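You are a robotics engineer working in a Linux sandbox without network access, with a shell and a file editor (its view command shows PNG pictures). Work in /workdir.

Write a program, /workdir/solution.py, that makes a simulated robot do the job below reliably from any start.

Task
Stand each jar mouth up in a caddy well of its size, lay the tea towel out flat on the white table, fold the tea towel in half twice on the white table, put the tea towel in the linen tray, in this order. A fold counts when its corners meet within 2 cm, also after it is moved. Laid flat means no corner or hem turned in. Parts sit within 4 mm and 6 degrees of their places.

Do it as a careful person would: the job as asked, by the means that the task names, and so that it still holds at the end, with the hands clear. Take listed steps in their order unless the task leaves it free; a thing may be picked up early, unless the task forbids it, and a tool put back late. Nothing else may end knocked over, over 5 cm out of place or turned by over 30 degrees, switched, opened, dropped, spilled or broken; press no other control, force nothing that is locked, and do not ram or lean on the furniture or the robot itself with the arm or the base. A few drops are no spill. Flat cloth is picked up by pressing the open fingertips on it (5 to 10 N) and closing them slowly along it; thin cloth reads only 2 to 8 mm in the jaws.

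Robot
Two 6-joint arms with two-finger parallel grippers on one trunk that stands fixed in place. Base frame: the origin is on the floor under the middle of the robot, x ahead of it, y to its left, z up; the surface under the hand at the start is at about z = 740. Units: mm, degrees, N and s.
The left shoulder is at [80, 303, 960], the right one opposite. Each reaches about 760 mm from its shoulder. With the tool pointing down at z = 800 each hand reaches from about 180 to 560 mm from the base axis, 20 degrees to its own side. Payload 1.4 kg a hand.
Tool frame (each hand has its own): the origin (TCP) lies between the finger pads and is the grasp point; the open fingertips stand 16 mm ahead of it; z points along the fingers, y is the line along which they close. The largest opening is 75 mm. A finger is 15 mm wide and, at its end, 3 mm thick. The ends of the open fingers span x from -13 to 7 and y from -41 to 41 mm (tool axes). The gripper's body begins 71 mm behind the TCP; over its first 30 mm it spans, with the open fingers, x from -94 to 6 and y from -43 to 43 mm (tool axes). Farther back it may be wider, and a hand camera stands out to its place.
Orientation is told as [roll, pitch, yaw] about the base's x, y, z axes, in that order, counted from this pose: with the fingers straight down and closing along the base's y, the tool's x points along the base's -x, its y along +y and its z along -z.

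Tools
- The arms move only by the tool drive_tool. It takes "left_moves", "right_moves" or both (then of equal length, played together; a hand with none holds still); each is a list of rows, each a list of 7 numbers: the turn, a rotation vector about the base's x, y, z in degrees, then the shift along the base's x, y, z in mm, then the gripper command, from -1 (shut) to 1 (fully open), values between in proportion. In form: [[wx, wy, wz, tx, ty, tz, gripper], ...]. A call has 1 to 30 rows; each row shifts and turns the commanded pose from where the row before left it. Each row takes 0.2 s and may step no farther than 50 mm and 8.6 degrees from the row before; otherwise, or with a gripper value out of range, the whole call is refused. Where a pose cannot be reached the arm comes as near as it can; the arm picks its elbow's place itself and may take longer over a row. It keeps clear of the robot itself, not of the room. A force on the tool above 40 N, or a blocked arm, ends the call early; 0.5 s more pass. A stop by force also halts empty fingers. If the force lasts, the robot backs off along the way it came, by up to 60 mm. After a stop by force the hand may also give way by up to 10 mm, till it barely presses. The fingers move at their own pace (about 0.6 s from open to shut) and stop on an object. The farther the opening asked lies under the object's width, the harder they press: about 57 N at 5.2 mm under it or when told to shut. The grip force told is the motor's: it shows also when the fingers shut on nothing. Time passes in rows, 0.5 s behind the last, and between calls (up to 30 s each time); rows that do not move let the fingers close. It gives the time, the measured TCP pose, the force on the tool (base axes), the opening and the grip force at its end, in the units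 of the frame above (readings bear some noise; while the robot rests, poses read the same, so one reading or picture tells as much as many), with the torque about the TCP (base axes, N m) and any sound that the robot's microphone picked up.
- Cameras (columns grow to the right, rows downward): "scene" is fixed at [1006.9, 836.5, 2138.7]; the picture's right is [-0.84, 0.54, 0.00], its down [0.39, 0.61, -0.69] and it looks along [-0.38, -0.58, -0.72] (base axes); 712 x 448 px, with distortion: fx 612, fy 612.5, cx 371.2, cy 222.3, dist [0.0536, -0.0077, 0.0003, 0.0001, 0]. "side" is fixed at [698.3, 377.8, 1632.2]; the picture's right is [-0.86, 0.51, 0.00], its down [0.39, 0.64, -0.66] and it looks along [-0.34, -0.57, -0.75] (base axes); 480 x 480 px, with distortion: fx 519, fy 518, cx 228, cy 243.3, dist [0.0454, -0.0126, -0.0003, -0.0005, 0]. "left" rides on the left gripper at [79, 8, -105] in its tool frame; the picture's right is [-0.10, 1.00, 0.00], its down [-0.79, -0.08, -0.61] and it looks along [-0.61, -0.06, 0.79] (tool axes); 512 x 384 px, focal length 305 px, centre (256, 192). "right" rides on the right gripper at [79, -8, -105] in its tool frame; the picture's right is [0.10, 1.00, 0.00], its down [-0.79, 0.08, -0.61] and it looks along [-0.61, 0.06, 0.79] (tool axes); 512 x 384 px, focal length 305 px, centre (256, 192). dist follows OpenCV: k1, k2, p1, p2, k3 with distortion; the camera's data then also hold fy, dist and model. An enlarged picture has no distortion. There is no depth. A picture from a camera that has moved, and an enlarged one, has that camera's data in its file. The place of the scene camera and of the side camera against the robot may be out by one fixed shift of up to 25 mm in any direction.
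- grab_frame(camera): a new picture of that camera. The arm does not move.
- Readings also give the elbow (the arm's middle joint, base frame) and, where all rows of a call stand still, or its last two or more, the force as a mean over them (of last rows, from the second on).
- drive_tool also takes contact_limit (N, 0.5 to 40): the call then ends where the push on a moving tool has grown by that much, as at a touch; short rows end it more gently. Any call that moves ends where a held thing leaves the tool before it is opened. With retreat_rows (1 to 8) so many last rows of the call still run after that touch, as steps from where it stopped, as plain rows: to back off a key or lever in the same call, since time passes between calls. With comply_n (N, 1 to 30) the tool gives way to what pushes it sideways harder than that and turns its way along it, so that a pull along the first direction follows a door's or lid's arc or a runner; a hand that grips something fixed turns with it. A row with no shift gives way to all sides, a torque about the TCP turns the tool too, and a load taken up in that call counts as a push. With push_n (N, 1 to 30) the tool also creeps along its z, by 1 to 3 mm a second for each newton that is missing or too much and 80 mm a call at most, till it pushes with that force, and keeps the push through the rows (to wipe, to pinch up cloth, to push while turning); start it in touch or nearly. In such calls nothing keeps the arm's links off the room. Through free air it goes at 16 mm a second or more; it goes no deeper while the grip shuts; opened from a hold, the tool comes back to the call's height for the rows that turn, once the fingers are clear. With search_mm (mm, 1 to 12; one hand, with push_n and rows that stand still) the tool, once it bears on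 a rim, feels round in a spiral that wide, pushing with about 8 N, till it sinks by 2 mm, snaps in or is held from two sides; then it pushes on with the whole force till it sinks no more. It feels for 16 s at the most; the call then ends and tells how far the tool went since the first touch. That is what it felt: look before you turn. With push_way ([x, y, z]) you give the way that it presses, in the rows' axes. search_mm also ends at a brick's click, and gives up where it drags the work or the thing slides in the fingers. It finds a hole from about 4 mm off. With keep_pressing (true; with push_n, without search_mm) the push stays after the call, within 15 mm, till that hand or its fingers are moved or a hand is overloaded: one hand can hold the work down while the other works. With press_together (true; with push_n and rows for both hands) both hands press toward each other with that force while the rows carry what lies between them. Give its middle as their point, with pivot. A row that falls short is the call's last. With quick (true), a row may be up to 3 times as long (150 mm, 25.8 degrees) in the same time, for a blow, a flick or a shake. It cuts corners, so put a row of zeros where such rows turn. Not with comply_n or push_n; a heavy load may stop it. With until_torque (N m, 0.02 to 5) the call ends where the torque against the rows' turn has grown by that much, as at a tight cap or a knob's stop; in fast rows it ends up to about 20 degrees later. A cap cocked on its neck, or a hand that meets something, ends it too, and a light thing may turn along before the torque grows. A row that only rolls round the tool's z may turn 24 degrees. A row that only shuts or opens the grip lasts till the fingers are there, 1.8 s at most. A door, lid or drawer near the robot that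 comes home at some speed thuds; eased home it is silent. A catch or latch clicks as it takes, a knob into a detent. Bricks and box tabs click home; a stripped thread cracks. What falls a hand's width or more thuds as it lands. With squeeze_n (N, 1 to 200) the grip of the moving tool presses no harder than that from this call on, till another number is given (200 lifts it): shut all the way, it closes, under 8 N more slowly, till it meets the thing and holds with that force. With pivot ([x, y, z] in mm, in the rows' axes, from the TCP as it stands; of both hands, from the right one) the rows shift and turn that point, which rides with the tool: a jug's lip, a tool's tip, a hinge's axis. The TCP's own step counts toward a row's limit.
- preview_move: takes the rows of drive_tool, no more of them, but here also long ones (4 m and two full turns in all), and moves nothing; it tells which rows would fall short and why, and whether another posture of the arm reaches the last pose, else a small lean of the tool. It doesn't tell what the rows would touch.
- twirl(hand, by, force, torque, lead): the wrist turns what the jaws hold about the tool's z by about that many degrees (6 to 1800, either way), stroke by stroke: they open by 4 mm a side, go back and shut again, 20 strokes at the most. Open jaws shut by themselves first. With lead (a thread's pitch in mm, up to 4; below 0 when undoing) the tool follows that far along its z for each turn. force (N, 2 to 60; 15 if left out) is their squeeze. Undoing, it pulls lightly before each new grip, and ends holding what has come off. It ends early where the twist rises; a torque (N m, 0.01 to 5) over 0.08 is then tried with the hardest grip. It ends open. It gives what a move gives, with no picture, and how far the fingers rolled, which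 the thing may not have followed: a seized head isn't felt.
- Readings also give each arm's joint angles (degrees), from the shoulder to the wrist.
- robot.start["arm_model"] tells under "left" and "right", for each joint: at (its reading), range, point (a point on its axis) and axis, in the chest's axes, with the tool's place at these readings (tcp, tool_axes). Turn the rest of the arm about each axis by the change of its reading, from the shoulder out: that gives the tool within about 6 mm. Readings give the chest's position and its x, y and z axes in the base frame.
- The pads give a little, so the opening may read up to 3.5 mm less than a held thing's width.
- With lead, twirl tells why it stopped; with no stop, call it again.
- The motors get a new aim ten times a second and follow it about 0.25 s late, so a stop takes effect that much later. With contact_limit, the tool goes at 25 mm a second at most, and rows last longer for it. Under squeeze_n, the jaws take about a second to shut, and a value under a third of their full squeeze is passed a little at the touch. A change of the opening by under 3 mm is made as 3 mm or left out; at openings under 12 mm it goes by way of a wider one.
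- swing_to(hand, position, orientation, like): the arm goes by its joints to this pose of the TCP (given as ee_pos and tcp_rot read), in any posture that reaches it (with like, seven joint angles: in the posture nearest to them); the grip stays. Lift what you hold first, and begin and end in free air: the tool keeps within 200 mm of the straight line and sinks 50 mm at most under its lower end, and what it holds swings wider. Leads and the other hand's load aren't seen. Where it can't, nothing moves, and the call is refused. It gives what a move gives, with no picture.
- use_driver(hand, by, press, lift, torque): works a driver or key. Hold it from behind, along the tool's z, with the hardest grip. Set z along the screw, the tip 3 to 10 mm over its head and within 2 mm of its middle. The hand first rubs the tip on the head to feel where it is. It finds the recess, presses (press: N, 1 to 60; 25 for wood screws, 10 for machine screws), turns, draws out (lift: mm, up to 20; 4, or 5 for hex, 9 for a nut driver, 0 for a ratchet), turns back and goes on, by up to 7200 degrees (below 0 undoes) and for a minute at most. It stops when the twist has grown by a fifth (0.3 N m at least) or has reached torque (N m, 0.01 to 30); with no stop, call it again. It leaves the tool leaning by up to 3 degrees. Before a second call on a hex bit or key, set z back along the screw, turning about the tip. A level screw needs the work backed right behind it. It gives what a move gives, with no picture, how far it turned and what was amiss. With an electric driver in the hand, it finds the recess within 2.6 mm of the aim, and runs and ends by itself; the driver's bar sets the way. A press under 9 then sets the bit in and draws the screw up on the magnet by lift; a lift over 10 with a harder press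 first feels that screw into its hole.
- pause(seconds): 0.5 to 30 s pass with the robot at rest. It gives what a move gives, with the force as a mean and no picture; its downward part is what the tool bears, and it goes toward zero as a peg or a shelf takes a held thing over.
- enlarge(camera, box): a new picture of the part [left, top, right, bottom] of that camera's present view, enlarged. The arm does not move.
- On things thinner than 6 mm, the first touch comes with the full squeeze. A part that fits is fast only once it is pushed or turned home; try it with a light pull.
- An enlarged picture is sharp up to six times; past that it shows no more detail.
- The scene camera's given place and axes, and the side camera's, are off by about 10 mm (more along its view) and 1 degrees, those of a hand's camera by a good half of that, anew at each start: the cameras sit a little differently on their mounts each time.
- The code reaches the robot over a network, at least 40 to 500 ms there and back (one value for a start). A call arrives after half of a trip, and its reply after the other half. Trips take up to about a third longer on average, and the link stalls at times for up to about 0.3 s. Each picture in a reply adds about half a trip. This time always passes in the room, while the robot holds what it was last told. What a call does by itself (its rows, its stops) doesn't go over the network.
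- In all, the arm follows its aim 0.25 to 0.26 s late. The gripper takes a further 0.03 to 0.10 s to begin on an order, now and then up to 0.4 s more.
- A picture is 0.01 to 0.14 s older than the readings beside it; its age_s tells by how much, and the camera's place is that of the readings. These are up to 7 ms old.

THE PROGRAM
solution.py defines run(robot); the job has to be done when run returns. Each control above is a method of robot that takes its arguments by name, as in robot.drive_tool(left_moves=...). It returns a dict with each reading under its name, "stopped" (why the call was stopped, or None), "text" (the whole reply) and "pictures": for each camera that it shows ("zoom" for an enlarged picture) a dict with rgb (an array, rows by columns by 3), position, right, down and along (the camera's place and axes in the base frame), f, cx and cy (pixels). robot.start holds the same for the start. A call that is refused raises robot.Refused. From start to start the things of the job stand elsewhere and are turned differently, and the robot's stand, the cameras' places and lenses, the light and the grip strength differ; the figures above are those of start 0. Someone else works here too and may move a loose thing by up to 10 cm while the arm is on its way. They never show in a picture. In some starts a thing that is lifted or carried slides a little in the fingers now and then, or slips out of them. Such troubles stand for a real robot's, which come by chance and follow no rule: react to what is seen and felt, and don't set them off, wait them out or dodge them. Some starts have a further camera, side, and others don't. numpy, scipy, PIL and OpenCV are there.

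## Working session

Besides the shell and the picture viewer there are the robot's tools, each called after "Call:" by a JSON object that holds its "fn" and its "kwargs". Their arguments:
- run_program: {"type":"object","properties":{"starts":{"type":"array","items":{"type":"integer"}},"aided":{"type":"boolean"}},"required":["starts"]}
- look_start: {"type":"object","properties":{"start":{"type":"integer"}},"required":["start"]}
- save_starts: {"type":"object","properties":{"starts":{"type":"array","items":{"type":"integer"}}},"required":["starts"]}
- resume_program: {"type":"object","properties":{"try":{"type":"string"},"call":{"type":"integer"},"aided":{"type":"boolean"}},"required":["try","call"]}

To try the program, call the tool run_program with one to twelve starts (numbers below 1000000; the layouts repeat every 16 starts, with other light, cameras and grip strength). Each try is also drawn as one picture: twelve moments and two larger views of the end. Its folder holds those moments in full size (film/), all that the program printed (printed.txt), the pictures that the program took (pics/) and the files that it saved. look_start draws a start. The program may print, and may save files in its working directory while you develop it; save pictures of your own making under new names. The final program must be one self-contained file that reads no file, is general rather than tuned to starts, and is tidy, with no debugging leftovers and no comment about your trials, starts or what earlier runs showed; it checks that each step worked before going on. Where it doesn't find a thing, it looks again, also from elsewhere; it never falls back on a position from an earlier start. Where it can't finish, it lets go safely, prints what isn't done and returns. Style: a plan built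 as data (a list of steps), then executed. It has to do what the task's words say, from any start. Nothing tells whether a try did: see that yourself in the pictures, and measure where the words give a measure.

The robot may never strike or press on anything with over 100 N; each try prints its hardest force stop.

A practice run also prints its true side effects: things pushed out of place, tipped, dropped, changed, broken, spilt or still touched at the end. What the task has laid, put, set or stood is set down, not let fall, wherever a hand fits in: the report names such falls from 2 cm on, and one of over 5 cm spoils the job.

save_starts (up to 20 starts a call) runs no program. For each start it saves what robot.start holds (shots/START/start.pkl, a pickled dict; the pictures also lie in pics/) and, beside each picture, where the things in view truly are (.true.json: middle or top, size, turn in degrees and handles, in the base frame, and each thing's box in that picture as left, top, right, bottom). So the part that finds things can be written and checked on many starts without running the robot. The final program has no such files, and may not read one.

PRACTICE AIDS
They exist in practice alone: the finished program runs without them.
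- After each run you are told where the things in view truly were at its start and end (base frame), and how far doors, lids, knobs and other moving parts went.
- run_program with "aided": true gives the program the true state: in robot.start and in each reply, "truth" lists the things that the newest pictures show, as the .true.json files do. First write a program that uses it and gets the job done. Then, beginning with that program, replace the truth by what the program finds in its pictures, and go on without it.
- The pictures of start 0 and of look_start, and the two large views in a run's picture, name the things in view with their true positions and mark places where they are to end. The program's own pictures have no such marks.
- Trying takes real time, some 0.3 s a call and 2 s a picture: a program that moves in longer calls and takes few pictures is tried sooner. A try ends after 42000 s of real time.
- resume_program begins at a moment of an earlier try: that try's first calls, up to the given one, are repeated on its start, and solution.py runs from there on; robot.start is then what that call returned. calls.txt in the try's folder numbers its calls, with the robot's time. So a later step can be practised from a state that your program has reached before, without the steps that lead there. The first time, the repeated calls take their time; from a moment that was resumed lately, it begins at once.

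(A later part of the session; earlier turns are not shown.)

```bash
cd /workdir; sed -n 100,144p src/20_rig.py; cat src/45_room.py; cat dev/t71.py; cat > dev/t75.py <<'E'
import sys,pickle,time; sys.path.insert(0,'/workdir/dev')
from lg import *; from sol import *
S=pickle.load(open('/tmp/cs.pk','rb')); n=int(sys.argv[1]); ims=[]
print([sum(len(s['g'])==k for s in S) for k in (1,2,3,4)])
seen=set()
for s in [s for s in S if len(s['g'])==n]:
    if s['run'] in seen and n<4: continue
    seen.add(s['run'])
    c=s['true'][list(s['g'])]; v=s['view']; m=c.mean(0); m[2]=742
    G=Grid(m,50,.4); im=np.ascontiguousarray(G.map(v,v.rgb,742+n)[...,::-1].astype(np.uint8))[:250,:250].copy()
    cv2.putText(im,'%s %s %s %.1f'%(s['run'][5:],s['tag'],s['g'],v.scale(m)),(3,11),0,.4,(0,0,220),1)
    for q in c: cv2.circle(im,tuple(G.to_cells(v.on_plane(v.project(q),742+n)).round().astype(int).tolist()),2,(255,0,255),-1)
    ims.append(im)
ims=ims[:15]; C=5; ims+=[0*ims[0]]*(-len(ims)%C); cv2.imwrite('/workdir/view/a.png',np.vstack([np.hstack(ims[i:i+C]) for i in range(0,len(ims),C)]))
E
python3 dev/t75.py 2
```

```text
    def senses(start, joints, sense):
        """The direction in which each joint is travelling at each point of a path."""
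        farthest, senses = start, []
        for q in joints:
            sense = np.where(abs(q - farthest) > 0.08 * DEG, np.sign(q - farthest), sense)
            farthest = np.where((q - farthest) * sense > 0, q, farthest)
            senses.append(sense)
        return np.array(senses)

    def settle(self, goals, within=1.0, point=FINGERTIP, tries=4):
        """Nudges sticking joints till a point on each tool is that near to where it should be."""
        for _ in range(tries):
            aims = {}
            for arm, goal in goals.items():
                (position, tool), (wanted, axes) = arm.pose, arm.forward(goal)
                error = goal - arm.joints
                near = norm(position + tool @ point - wanted - axes @ point) < within
                if near and abs(error).max() < within * 0.8 * DEG:
                    continue
                moving = abs(error) > 0.07 * DEG
                sense = np.where(moving, np.sign(error), arm.sense)
                reversal = (sense - arm.sense) * (0.85 * arm.dead_band(goal) + GEAR_PLAY)
                aims[arm] = [arm.aim + moving * error + reversal] * 2
                arm.sense = sense
            if not aims:
                return
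            self.send(aims)

    def set_jaws(self, openings, **options):
        for arm, opening in openings.items():
            arm.opening = opening
        self.send({arm: [arm.aim] * 2 for arm in openings}, **options)

    def resync(self, arm):
        """Makes the command known again after a call that has shifted it by itself."""
        position, tool = arm.forward(arm.read)
        angles = Rotation.from_matrix(tool @ attitude(0, 0).T).as_euler("xyz", degrees=True)
        arm.aim, arm.sense = arm.read.copy(), np.zeros(6)
        self.call("swing_to", hand=arm.name, position=position.tolist(), orientation=angles.tolist(),
                  like=arm.angles)

    def wait(self, seconds):
        self.call("pause", seconds=seconds)


# ---------------------------------------------------------------------------------------- the room

SAFE_RADIUS, SAFE_HEIGHT = 490.0, TABLE_Z + 105


class Room:
    """What is known to stand around the robot."""

    def __init__(self):
        self.table = self.tray = self.caddy = self.jars = None
        self.towel = np.zeros((0, 2))

    @property
    def free_wells(self):
        return [well for well in range(len(WELL_PLACES)) if all(jar.well != well for jar in self.jars)]

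    def move_caddy(self, place):
        self.caddy.place[:] = place
        for jar in self.jars:
            if jar.well is not None:
                jar.foot = well_foot(self.caddy, jar.well)

    def from_towel(self, points):
        """Level distance from points to the towel, as it was last seen."""
        return KDTree(self.towel).query(points[..., :2])[0]

    def open_table(self, points):
        """How far the bare table reaches round points on it."""
        return np.min([self.free_space(points), self.tray.outside(points), -self.table.outside(points)], axis=0)

    def before_wall(self, points):
        """How far points lie short of the wall, which runs along the table's far edge."""
        away = self.table.axes[:, 1] * np.sign(self.table.axes[:, 1] @ self.table.middle)
        return TABLE_HALF[1] - (points - self.table.middle) @ away

    def free_space(self, points, ignore=()):
        """Distance from points to the nearest thing, the table's top aside."""
        height = points[..., 2]
        beside = abs(points[..., :2] - TRUNK_MIDDLE) - TRUNK_HALF
        gaps = [outside_prism(outside_prism(beside[..., 0], beside[..., 1]),
                              np.maximum(height - TRUNK_TOP, TRUNK_BOTTOM - height)),
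                norm(points[..., :2] - MAST_PLACE) - MAST_RADIUS - 30]
        if self.table:
            gaps.append(self.before_wall(points))
        if self.caddy and self.caddy not in ignore:
            gaps.append(outside_prism(self.caddy.outside(points), height - CADDY_TOP))
        if self.tray:
            gaps.append(outside_prism(abs(self.tray.outside(points) + 2) - 2, height - TRAY_TOP))
        if self.jars is None:
            gaps.append(height - SAFE_HEIGHT)
        for jar in self.jars or ():
            if jar not in ignore:
                gaps.append(jar.distance(points))
        return np.min(gaps, axis=0)

    def clearance(self, arm, joints, opening=FULL_OPENING, ignore=(), lift=0.0):
        """Distance from an arm to the nearest thing.

        The fingertips may touch the table, and count as higher by `lift` against all else.
        """
        centres, radii = arm.balls(joints, opening)
        over_table = centres[..., 2] - TABLE_Z + np.where(radii < 6, 25, 0)
        gaps = np.minimum(self.free_space(centres + np.outer(radii < 9, lift * UP), ignore), over_table)
        if not self.table:
            gaps = np.minimum(gaps, SAFE_RADIUS - norm((centres - arm.base)[..., :2]))
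        return np.minimum((gaps - radii).min(axis=-1), arm.own_gap(centres, radii))


def gap_between(arm, joints, other, other_joints, openings=(FULL_OPENING, FULL_OPENING)):
    """Distance between the two arms, as they are or, if that is less, as the robot reads them."""
    return np.minimum(*(ball_gap(*arm.balls(joints - share * arm.offset, openings[0]),
                                 *other.balls(other_joints - share * other.offset, openings[1])) for share in (0, 1)))


def ball_gap(mine, my_radii, theirs, their_radii):
    squares = ((mine ** 2).sum(-1)[..., :, None] + (theirs ** 2).sum(-1)[..., None, :]
               - 2 * mine @ np.swapaxes(theirs, -1, -2))
    sway = LIMB_SWAY * (np.arange(len(my_radii)) >= HAND_COUNT)
    return (np.sqrt(np.maximum(squares, 0)) - (my_radii + sway)[:, None] - their_radii - sway).min(axis=(-1, -2))


"""reduce to (view, local truth corners) samples"""
import sys,pickle; sys.path.insert(0,'/workdir/dev')
from lg import *; from sol import *
D=pickle.load(open('/tmp/cu.pk','rb')); S=[]
for d in D:
    c=d['true']; dist=norm(c[:,None]-c); groups=[]
    for i in range(4):
        g=tuple(np.flatnonzero(dist[i]<75))
        if g not in groups: groups.append(g)
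    for g in groups:
        m=c[list(g)].mean(0); best=None
        for v in d['views']:
            px=v.project(m); 
            if (abs(2*px/v.size-1)<.6).all() and (sample(v.unhidden(),v.project(surroundings(m,14)),0)>.5).all():
                q=unit(v.position-m)[2]/norm(v.position-m)**.3
                if not best or q>best[0]: best=q,v
        if best and (len(g)>1 or d['area']>.93): S.append(dict(run=d['run'][4:],tag=d['tag'],g=g,true=c,view=best[1],area=d['area'],open=d['open']))
for s in S: s['view'].filled=s['view'].filled
pickle.dump(S,open('/tmp/cs.pk','wb')); print(len(S),np.bincount([len(s['g']) for s in S]))
[110, 39, 1, 9]
```

View /workdir/view/a.png

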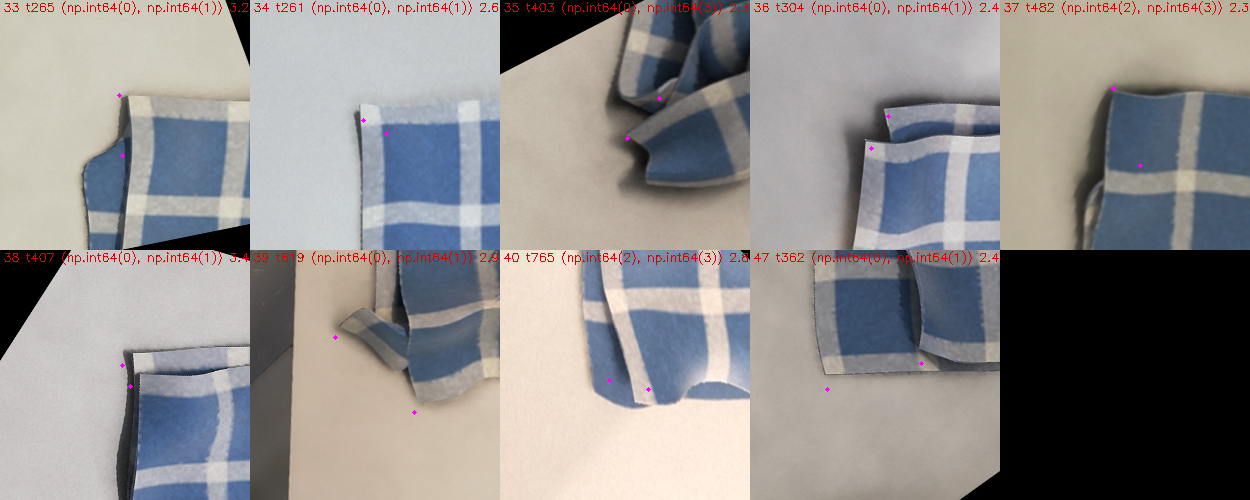

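```bash
cd /workdir; python3 dev/sum.py 076 | cut -c1-200 | head -120
```

```text
== 076_start32

   STEP find the things on the table r0
   STEP stand the jars in the caddy r100
   STEP lay the tea towel out flat r347
    t179 a0.19 r30 o0.23 > TIP c3.5
    t199 a0.35 r41 o0.39 > TIP c8.5
    t224 a0.50 r187 o0.53 > TIP c9.0
   STEP FAILED the tea towel is not in sight r938
   STEP lay the tea towel out flat r948
   STEP FAILED the tea towel is not in sight r990
   END ma r997 c65
== 076_start33

   STEP find the things on the table r0
   STEP stand the jars in the caddy r97
   STEP lay the tea towel out flat r376
    t176 a0.21 r23 o0.24 > TOP_LAYER c2.9
    t209 a0.51 r161 o0.55 > CORNER c7.3
    t231 a0.98 r9 o0.98 err[13 4 4 3] z[-2 1 1 8]
   STEP fold the tea towel in half r670 > MIDDLE c1.2
    t265 a0.49 r23 o0.51 gaps[24 18 310 300 324 286]
   STEP fold the tea towel in half again r803 > RESTING_TOUCH c3.5
    t288 a0.48 r17 o0.51 gaps[24 18 312 302 326 289] > HOOK c20.1
    t348 a0.25 r10 o0.26 gaps[40 16 27 47 32 33]
   STEP put the tea towel in the linen tray r1263 > TOWING c4.1
    t383 a0.21 r16 o0.25 gaps[41 29 18 45 31 39]
   STEP take the hands clear r1393
   END ma r1401 c71
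== 076_start34

   STEP find the things on the table r0
   STEP stand the jars in the caddy r89
   STEP lay the tea towel out flat r312
    t166 a0.19 r29 o0.24 > TOP_LAYER c3.7
    t192 a0.38 r112 o0.42 > CORNER c7.2
    t227 a1.00 r9 o0.98 err[6 7 2 2] z[5 1 1 2]
   STEP fold the tea towel in half r691 > MIDDLE c1.0
    t261 a0.52 r10 o0.51 gaps[11 9 315 314 317 313]
   STEP fold the tea towel in half again r841 > RESTING_TOUCH c3.9
    t281 a0.48 r8 o0.5 gaps[12 9 308 310 311 308] > HOOK c18.6
    t343 a0.24 r10 o0.27 gaps[39 12 14 20 23 28]
   STEP put the tea towel in the linen tray r1285 > TOWING c3.3
    t384 a0.19 r8 o0.26 gaps[11 14 51 38 39 51]
   STEP take the hands clear r1450
   END ma r1454 c67
== 076_start35

   STEP find the things on the table r0
   STEP stand the jars in the caddy r87
   STEP lay the tea towel out flat r311
    t177 a0.16 r74 o0.22 > TIP c5.4
    t202 a0.30 r97 o0.36 > TIP c6.4
    t227 a0.23 r87 o0.3 > TIP c6.2
    t251 a0.23 r85 o0.26 > TIP c5.9
    t275 a0.21 r93 o0.25 > TIP c6.0
    t299 a0.15 r69 o0.2 > TIP c7.5
    t326 a0.25 r99 o0.3 > TIP c4.8
    t350 a0.18 r69 o0.25 > TIP c5.8
    t375 a0.19 r17 o0.26 > TOP_LAYER c5.1
    t403 a0.24 r21 o0.3 gaps[275 121 18 210 110 289] > TIP c6.1
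    t437 a0.31 r82 o0.38
   STEP FAILED the tea towel does not come to lie flat r2134
   STEP lay the tea towel out flat r2141 > TIP c4.5
    t465 a0.35 r39 o0.38 gaps[357 127 42 246 128 335] > TIP c6.0
    t491 a0.44 r27 o0.47 > TOP_LAYER c7.7
    t514 a0.83 r39 o0.83 > CORNER c4.2
    t537 a0.80 r34 o0.82 > CORNER c7.4
    t562 a0.61 r35 o0.64 > CORNER c4.1
    t585 a0.81 r29 o0.82 > CORNER c7.3
    t610 a0.71 r23 o0.71 > CORNER c4.1
    t637 a0.74 r34 o0.76 > CORNER c7.3
    t659 a0.73 r15 o0.75 > CORNER c4.1
    t688 a0.65 r46 o0.68
   STEP FAILED the tea towel does not come to lie flat r3571
   END ma r3580 c176
== 076_start36

   STEP find the things on the table r0
   STEP stand the jars in the caddy r100
   STEP lay the tea towel out flat r347
    t173 a0.19 r35 o0.27 > TIP c4.3
    t200 a0.30 r89 o0.34 > TIP c5.0
    t228 a0.56 r175 o0.58 > CORNER c3.9
    t251 a0.98 r10 o0.98 err[7 4 2 5] z[10 3 1 1]
   STEP fold the tea towel in half r875 > RESTING_TOUCH c4.0
    t274 a0.97 r15 o0.97 err[10 3 4 5] z[5 4 1 1] > MIDDLE c1.5
    t304 a0.49 r14 o0.51 gaps[16 23 315 311 302 323]
   STEP fold the tea towel in half again r1146 > RESTING_TOUCH c3.7
    t325 a0.44 r16 o0.49 gaps[17 24 311 307 299 319]
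   STEP FAILED the corners of the second fold do not meet r1245
   STEP lay the tea towel out flat r1253 > TOP_LAYER c12.9
    t360 a0.72 r23 o0.76 > CORNER c9.2
    t390 a0.73 r50 o0.77 > CORNER c4.3
    t414 a0.84 r30 o0.86 > CORNER c7.6 !!the fingers do not catch the tow
    t465 a0.85 r29 o0.85 > CORNER c5.2
    t488 a0.78 r19 o0.79 > CORNER c7.2
    t520 a0.74 r25 o0.76 > CORNER c4.1
    t549 a0.82 r35 o0.83 > CORNER c7.7 !!the fingers do not catch the tow
    t604 a0.78 r39 o0.8 > CORNER c5.3
    t631 a0.77 r39 o0.78 > CORNER c7.8
    t657 a0.63 r21 o0.65
   STEP FAILED the tea towel does not come to lie flat r2955
   STEP lay the tea towel out flat r2963 > CORNER c2.2
    t688 a0.90 r14 o0.9 err[11 7 10 19] z[13 1 1 1] > CORNER c6.9
    t717 a0.87 r22 o0.87 > CORNER c4.1
    t745 a0.89 r27 o0.89 err[19 8 13 49] z[2 15 1 1] > CORNER c19.0
    t768 a0.79 r49 o0.82 > CORNER c4.1
    t793 a0.77 r35 o0.8 > TIP c3.8
    t818 a0.50 r120 o0.55 > CORNER c7.9
    t844 a0.96 r17 o0.95 err[4 3 17 34] z[10 5 1 1]
   STEP fold the tea towel in half r4057 > MIDDLE c1.4
    t878 a0.50 r12 o0.49 gaps[9 35 297 307 313 292]
   STEP fold the tea towel in half again r4201 > RESTING_TOUCH c3.9
    t901 a0.44 r16 o0.48 gaps[18 35 297 297 312 283]
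   STEP FAILED the corners of the second fold do not meet r4287
   STEP lay the tea towel out flat r4298 > TOP_LAYER c15.9
    t954 a0.36 r42 o0.42 gaps[42 107 197 230 265 169] > TIP c3.5
    t979 a0.31 r47 o0.38 > TIP c6.4
    t1003 a0.25 r102 o0.3 > TIP c4.1
```

```bash
cd /workdir; python3 dev/sum.py 076 | cut -c1-170 | tail -n +121 | grep -v "STEP find\|STEP stand" | head -150
```

```text
    t1027 a0.27 r92 o0.34 > TIP c4.1
    t1051 a0.45 r107 o0.51 > CORNER c8.7
    t1075 a0.69 r46 o0.72 > CORNER c4.1 !!the tea towel has been moved
    t1090 a0.71 r42 o0.72 > CORNER c4.1 !!the tea towel has been moved
    t1105 a0.68 r31 o0.72 > CORNER c4.1 !!the tea towel has been moved
    t1120 a0.69 r33 o0.72 > CORNER c4.1 !!the tea towel has been moved
    t1135 a0.69 r33 o0.72
   STEP FAILED the tea towel does not come to lie flat r5493
   END ma r5498 c340
== 076_start37

   STEP lay the tea towel out flat r354
    t184 a0.18 r54 o0.24 > TIP c4.9
    t212 a0.56 r144 o0.59 > CORNER c5.0
    t234 a0.83 r35 o0.83 > CORNER c27.4
    t273 a0.77 r28 o0.79 > CORNER c7.4
    t295 a0.98 r30 o0.97 err[7 36 11 12] z[9 1 5 1] > CORNER c16.1
    t319 a0.88 r25 o0.88 > CORNER c2.2
    t342 a0.99 r20 o0.99 err[9 12 5 20] z[11 1 6 1] > CORNER c10.2
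    t369 a0.83 r17 o0.83 > CORNER c2.3
    t395 a1.00 r18 o0.99 err[1 10 0 5] z[10 4 2 1]
   STEP fold the tea towel in half r1629 > RESTING_TOUCH c3.0
    t415 a0.73 r18 o0.76
   STEP FAILED the corners of the first fold do not meet r1725
   STEP lay the tea towel out flat r1735 > CORNER c7.8
    t450 a0.97 r17 o0.97 err[4 7 7 27] z[16 9 2 1]
   STEP fold the tea towel in half r1862 > MIDDLE c1.6
    t482 a0.49 r15 o0.51 gaps[24 30 302 309 331 281]
   STEP fold the tea towel in half again r1999 > RESTING_TOUCH c3.8
    t505 a0.46 r12 o0.48 gaps[23 33 290 298 319 269] > HOOK c23.0
    t571 a0.24 r15 o0.28 gaps[48 26 51 44 26 42]
   STEP put the tea towel in the linen tray r2417 > TOWING c3.2
    t617 a0.20 r18 o0.25 gaps[48 30 47 71 43 52]
   STEP take the hands clear r2644
   END ma r2651 c149
== 076_start38

   STEP lay the tea towel out flat r417
    t211 a0.20 r42 o0.24 > TIP c2.2
    t236 a0.22 r83 o0.28 > TIP c4.1
    t261 a0.87 r17 o0.86 > CORNER c8.1
    t292 a0.81 r21 o0.84 > CORNER c4.2
    t321 a0.99 r20 o0.99 err[1 10 3 1] z[2 11 1 1] > CORNER c8.2
    t351 a0.85 r36 o0.87 > CORNER c4.2
    t373 a0.99 r15 o0.99 err[11 9 3 7] z[1 1 1 1]
   STEP fold the tea towel in half r1378 > MIDDLE c1.0
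    t407 a0.48 r11 o0.5 gaps[9 16 311 309 318 302]
   STEP fold the tea towel in half again r1537 > RESTING_TOUCH c3.8
    t431 a0.47 r15 o0.49 gaps[10 18 308 307 317 298] > HOOK c19.0 !!the fingers do not catch the tow
    t528 a0.45 r13 o0.49 gaps[18 18 292 291 301 283] > HOOK c17.4
    t594 a0.23 r15 o0.28 gaps[27 6 30 21 31 24]
   STEP put the tea towel in the linen tray r2448 > TOWING c3.7
    t636 a0.19 r22 o0.27 gaps[28 6 117 99 120 96]
   STEP take the hands clear r2657
   END ma r2664 c118
== 076_start39

   STEP lay the tea towel out flat r458
    t230 a0.17 r38 o0.23 > TIP c3.1
    t256 a0.53 r156 o0.58 > CORNER c7.6
    t281 a0.60 r22 o0.63 > TOP_LAYER c4.9
    t309 a0.53 r39 o0.57 > CORNER c7.1 !!the fingers do not catch the tow
    t356 a0.53 r25 o0.58 > TOP_LAYER c2.9
    t383 a0.48 r158 o0.53 > CORNER c7.1
    t409 a0.61 r21 o0.64 > TOP_LAYER c5.0
    t437 a0.81 r31 o0.84 > CORNER c8.2
    t459 a0.99 r17 o0.99 err[6 2 5 24] z[1 1 11 1] VETO > CORNER c4.4
    t488 a0.96 r15 o0.97 err[8 4 6 13] z[13 1 8 1] > CORNER c8.4
    t516 a0.88 r23 o0.87
   STEP FAILED the tea towel does not come to lie flat r2026
   STEP lay the tea towel out flat r2034 > CORNER c4.2
    t547 a0.99 r16 o1.0 err[10 8 5 9] z[1 1 9 1]
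   STEP fold the tea towel in half r2143 > MIDDLE c1.0
    t583 a0.48 r26 o0.5 gaps[25 22 303 311 300 312]
   STEP FAILED the corners of the first fold do not meet r2297
   STEP lay the tea towel out flat r2306 > TOP_LAYER c7.2
    t619 a0.41 r23 o0.44 gaps[44 40 266 282 252 291] > CORNER c4.2
    t649 a0.46 r46 o0.48 > CORNER c7.2
    t673 a0.31 r113 o0.38 > TIP c2.7
    t697 a0.76 r13 o0.78 > CORNER c4.9
    t726 a0.78 r13 o0.81 > CORNER c7.1
    t757 a0.69 r25 o0.73 > CORNER c4.1
    t779 a0.77 r15 o0.78 > CORNER c7.1
    t811 a0.64 r23 o0.67 > CORNER c4.2
    t842 a0.78 r17 o0.81 > CORNER c7.1
    t874 a0.75 r23 o0.78
   STEP FAILED the tea towel does not come to lie flat r3849
   END ma r3857 c188
== 076_start40

   STEP lay the tea towel out flat r447
    t244 a0.20 r23 o0.25 > TOP_LAYER c2.7
    t286 a0.57 r32 o0.61 > CORNER c4.3
    t308 a0.96 r27 o0.97 err[9 3 3 39] z[1 11 1 1] > CORNER c2.0
    t331 a0.95 r21 o0.97 err[5 11 4 15] z[5 12 7 1] > CORNER c4.6
    t358 a0.94 r22 o0.96 err[15 6 8 35] z[1 11 4 4] > CORNER c2.1
    t387 a0.98 r16 o0.99 err[4 8 6 11] z[4 11 8 24] VETO > CORNER c4.6
    t416 a0.96 r32 o0.97 err[10 10 5 56] z[2 16 1 1] > CORNER c4.3
    t441 a0.87 r26 o0.89 err[5 11 34 25] z[2 16 1 6] > CORNER c4.0
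    t463 a1.00 r20 o1.0 err[7 8 7 29] z[3 16 1 1] VETO > CORNER c2.1
    t492 a0.97 r16 o0.98 err[7 9 4 26] z[2 15 4 1] > CORNER c4.7
    t522 a0.90 r26 o0.92 err[38 15 7 27] z[1 19 1 1]
   STEP FAILED the tea towel does not come to lie flat r1805
   STEP lay the tea towel out flat r1812 > CORNER c2.0
    t548 a0.98 r17 o0.98 err[9 7 3 18] z[3 17 7 1]
   STEP fold the tea towel in half r1933 > RESTING_TOUCH c2.9
    t568 a0.97 r24 o0.97 err[10 15 3 17] z[4 17 7 1]
   STEP FAILED the corners of the first fold do not meet r2012
   STEP lay the tea towel out flat r2018 > CORNER c5.0
    t601 a0.97 r17 o0.98 err[7 7 11 22] z[2 15 7 1] > CORNER c8.4
    t630 a0.75 r35 o0.78 > CORNER c4.1
    t654 a0.91 r54 o0.94 err[1 14 11 77] z[6 27 8 1] > CORNER c8.8
    t680 a0.64 r81 o0.68 > CORNER c4.1
    t704 a0.97 r22 o0.97 err[6 7 5 28] z[8 8 2 1] > CORNER c8.3
    t734 a0.98 r18 o0.99 err[4 11 5 6] z[10 12 2 13]
   STEP fold the tea towel in half r2880 > MIDDLE c1.1
    t765 a0.48 r12 o0.52 gaps[89 20 305 258 316 245]
   STEP fold the tea towel in half again r3006 > RESTING_TOUCH c3.8
    t787 a0.47 r16 o0.51 gaps[93 24 304 258 314 245] > HOOK c17.3
    t858 a0.29 r41 o0.34
   STEP FAILED the corners of the second fold do not meet r3458
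   STEP lay the tea towel out flat r3467 > TIP c2.9
    t885 a0.27 r52 o0.34 > TIP c4.9
    t909 a0.31 r34 o0.37 gaps[223 288 83 10 217 295] > TIP c4.5
    t934 a0.32 r45 o0.36 > TIP c3.7
    t960 a0.44 r75 o0.47 > TIP c3.5
    t986 a0.40 r119 o0.46 > CORNER c4.2
    t1009 a0.64 r131 o0.67 > CORNER c4.1
    t1031 a0.91 r36 o0.94 err[4 61 7 5] z[1 12 6 6] > CORNER c4.0
    t1055 a0.95 r40 o0.96 err[4 61 7 8] z[1 6 3 6] > CORNER c4.2
    t1077 a0.84 r25 o0.85 > CORNER c4.0
    t1101 a0.96 r36 o0.97 err[6 50 11 10] z[1 10 2 2]
   STEP FAILED the tea towel does not come to lie flat r5012
   END ma r5020 c280
== 076_start43

   STEP lay the tea towel out flat r344
    t198 a0.20 r47 o0.25 > TIP c19.5
    t226 a0.35 r169 o0.39 > CORNER c13.9
    t266 a0.63 r40 o0.66 > TIP c3.5
    t286 a0.32 r91 o0.36 > CORNER c10.3
    t330 a0.22 r89 o0.27 > TIP c17.6
    t358 a0.19 r52 o0.24 > TIP c1.8
    t379 a0.31 r28 o0.36 > TOP_LAYER c14.6 !!a move fell short: left hand out
    t409 a0.17 r32 o0.25 > TIP c9.2
    t437 a0.23 r71 o0.28 > TIP c11.6
    t462 a0.30 r118 o0.37 > TIP c18.3
    t495 a0.24 r29 o0.3
   STEP FAILED the tea towel does not come to lie flat r2462
   STEP lay the tea towel out flat r2470 > TOP_LAYER c2.5
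```

```bash
cd /workdir; cat > dev/t76.py <<'E'
"""fold-1 outcomes: top minus bottom corner (toward crease, lateral) per pair"""
import sys,re,glob,ast,numpy as np
for d in sorted(glob.glob('/workdir/runs/%s_start*'%sys.argv[1])):
    L=open(d+'/out.txt').read().split('\n')
    for i,l in enumerate(L):
        if 'HAUL Haul MIDDLE' in l:
            blk=[]
            for m in L[i+1:i+40]:
                blk.append(m)
                if ' done ' in m or 'TROUBLE' in m: break
            m=re.search(r'done (\[\[.*?\]\])',blk[-1])
            if not m: continue
            c=np.array(ast.literal_eval(m.group(1)),float)
            g=np.array([[int(x) for x in t] for t in re.findall(r'>\[ *(-?\d+) +(-?\d+)\]',l)],float); mid=g.mean(0)
            ax=g[0]-g[1]; ax/=np.linalg.norm(ax); w=np.array([-ax[1],ax[0]]); w*=np.sign(w@(mid-c[:,:2].mean(0)))
            out=[]
            for a,b in ((0,1),(3,2)):
                t,bo=(a,b) if (c[0,2]+c[3,2])>(c[1,2]+c[2,2]) else (b,a); v=c[t,:2]-c[bo,:2]; out.append((int(v@w),int(v@ax),int(c[t,2]),int(c[bo,2])))
            print(d[-7:],out,'|',' '.join(re.sub(r'\[\[.*','',x.split(' ',3)[-1])[:60] if 'sight' in x else re.sub(r'\] \[\[.*','',x[x.find('pinch'):])[:90] for x in blk if 'sight' in x or ' pinch' in x))
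E
python3 dev/t76.py 076
```

```text
start33 [(-2, 24, 2, 1), (6, 14, 11, 1)] | c39] sight ('right', array([10.,  0.]), 'true corners',  c39] sight ('left', array([ 5., -0.]), 'true corners',  pinch ([[-2, 1, 5], [-2, -1, 7]], [('r', 2.1, 60), ('l', 2.1, 60)], [[290, -168, 1], [611,
start34 [(-10, 2, 5, 1), (-8, 2, 5, 1)] | c38] sight ('right', array([ 1., -0.]), 'true corners',  c38] sight ('left', array([ 1., -1.]), 'true corners',  pinch ([[1, 0, 9], [4, 2, 11]], [('r', 2.8, 7), ('l', 2.4, 18)], [[248, -141, 4], [602, -1
start36 [(-9, -9, 16, 6), (20, -12, 1, 1)] | c72] sight ('right', array([ 5., -4.]), 'true corners',  c72] sight ('left', array([2., 0.]), 'true corners',  pinch ([[1, -1, 7], [2, 1, 7]], [('r', 2.4, 23), ('l', 2.1, 37)], [[340, -124, 6], [688, -
start36 [(-3, 6, 13, 7), (-31, 17, 1, 3)] | c250] sight ('right', array([ 4., -6.]), 'true corners',  c250] sight ('left', array([-3.,  3.]), 'true corners',  pinch ([[0, -4, 6], [-1, 2, 6]], [('r', 2.8, 15), ('l', 2.4, 16)], [[630, 161, 8], [277, 1
start37 [(-8, 21, 8, 1), (-9, 28, 3, 8)] | c120] sight ('right', array([-1., -1.]), 'true corners',  c121] sight ('left', array([-4., -2.]), 'true corners',  pinch ([[-3, -1, 7], [2, 3, 8]], [('r', 2.5, 23), ('l', 2.3, 56)], [[596, 176, 9], [253, 1
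start38 [(3, -8, 5, 4), (13, -6, 16, 10)] | c80] sight ('right', array([-4., -0.]), 'true corners',  c81] sight ('left', array([-0.,  1.]), 'true corners',  pinch ([[-1, 1, 6], [-3, -1, 3]], [('r', 1.9, 60), ('l', 2.6, 15)], [[690, -135, 1], [340,
start39 [(23, -10, 1, 3), (-23, -2, 11, 8)] | c111] sight ('right', array([-3.,  0.]), 'true corners',  c111] sight ('left', array([-3., -3.]), 'true corners',  pinch ([[3, 3, 9], [-3, 3, 7]], [('r', 2.5, 26), ('l', 2.5, 14)], [[680, 184, 1], [347, 20
start40 [(-58, 68, 7, 1), (12, 11, 14, 1)] | c188] sight ('right', array([6., 1.]), 'true corners',  c188] sight ('left', array([3., 1.]), 'true corners',  pinch ([[-2, 1, 7], [0, -2, 10]], [('r', 2.3, 36), ('l', 2.3, 17)], [[267, -149, 7], [594,
start47 [(37, 9, 4, 1), (30, 2, 10, 1)] | c101] sight ('right', array([6., 7.]), 'true corners',  c101] sight ('left', array([ 2., -3.]), 'true corners',  pinch ([[-3, 0, 6], [0, 2, 5]], [('r', 2.9, 9), ('l', 2.6, 15)], [[647, 145, 2], [301, 136
start47 [(2, 4, 10, 19), (-9, 6, 27, 12)] | c241] sight ('right', array([4., 1.]), 'true corners',  c241] sight ('left', array([ 4., -0.]), 'true corners',  pinch ([[-5, -2, 6], [-5, 3, 10]], [('r', 2.6, 18), ('l', 2.6, 27)], [[561, -179, 1], [215
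```

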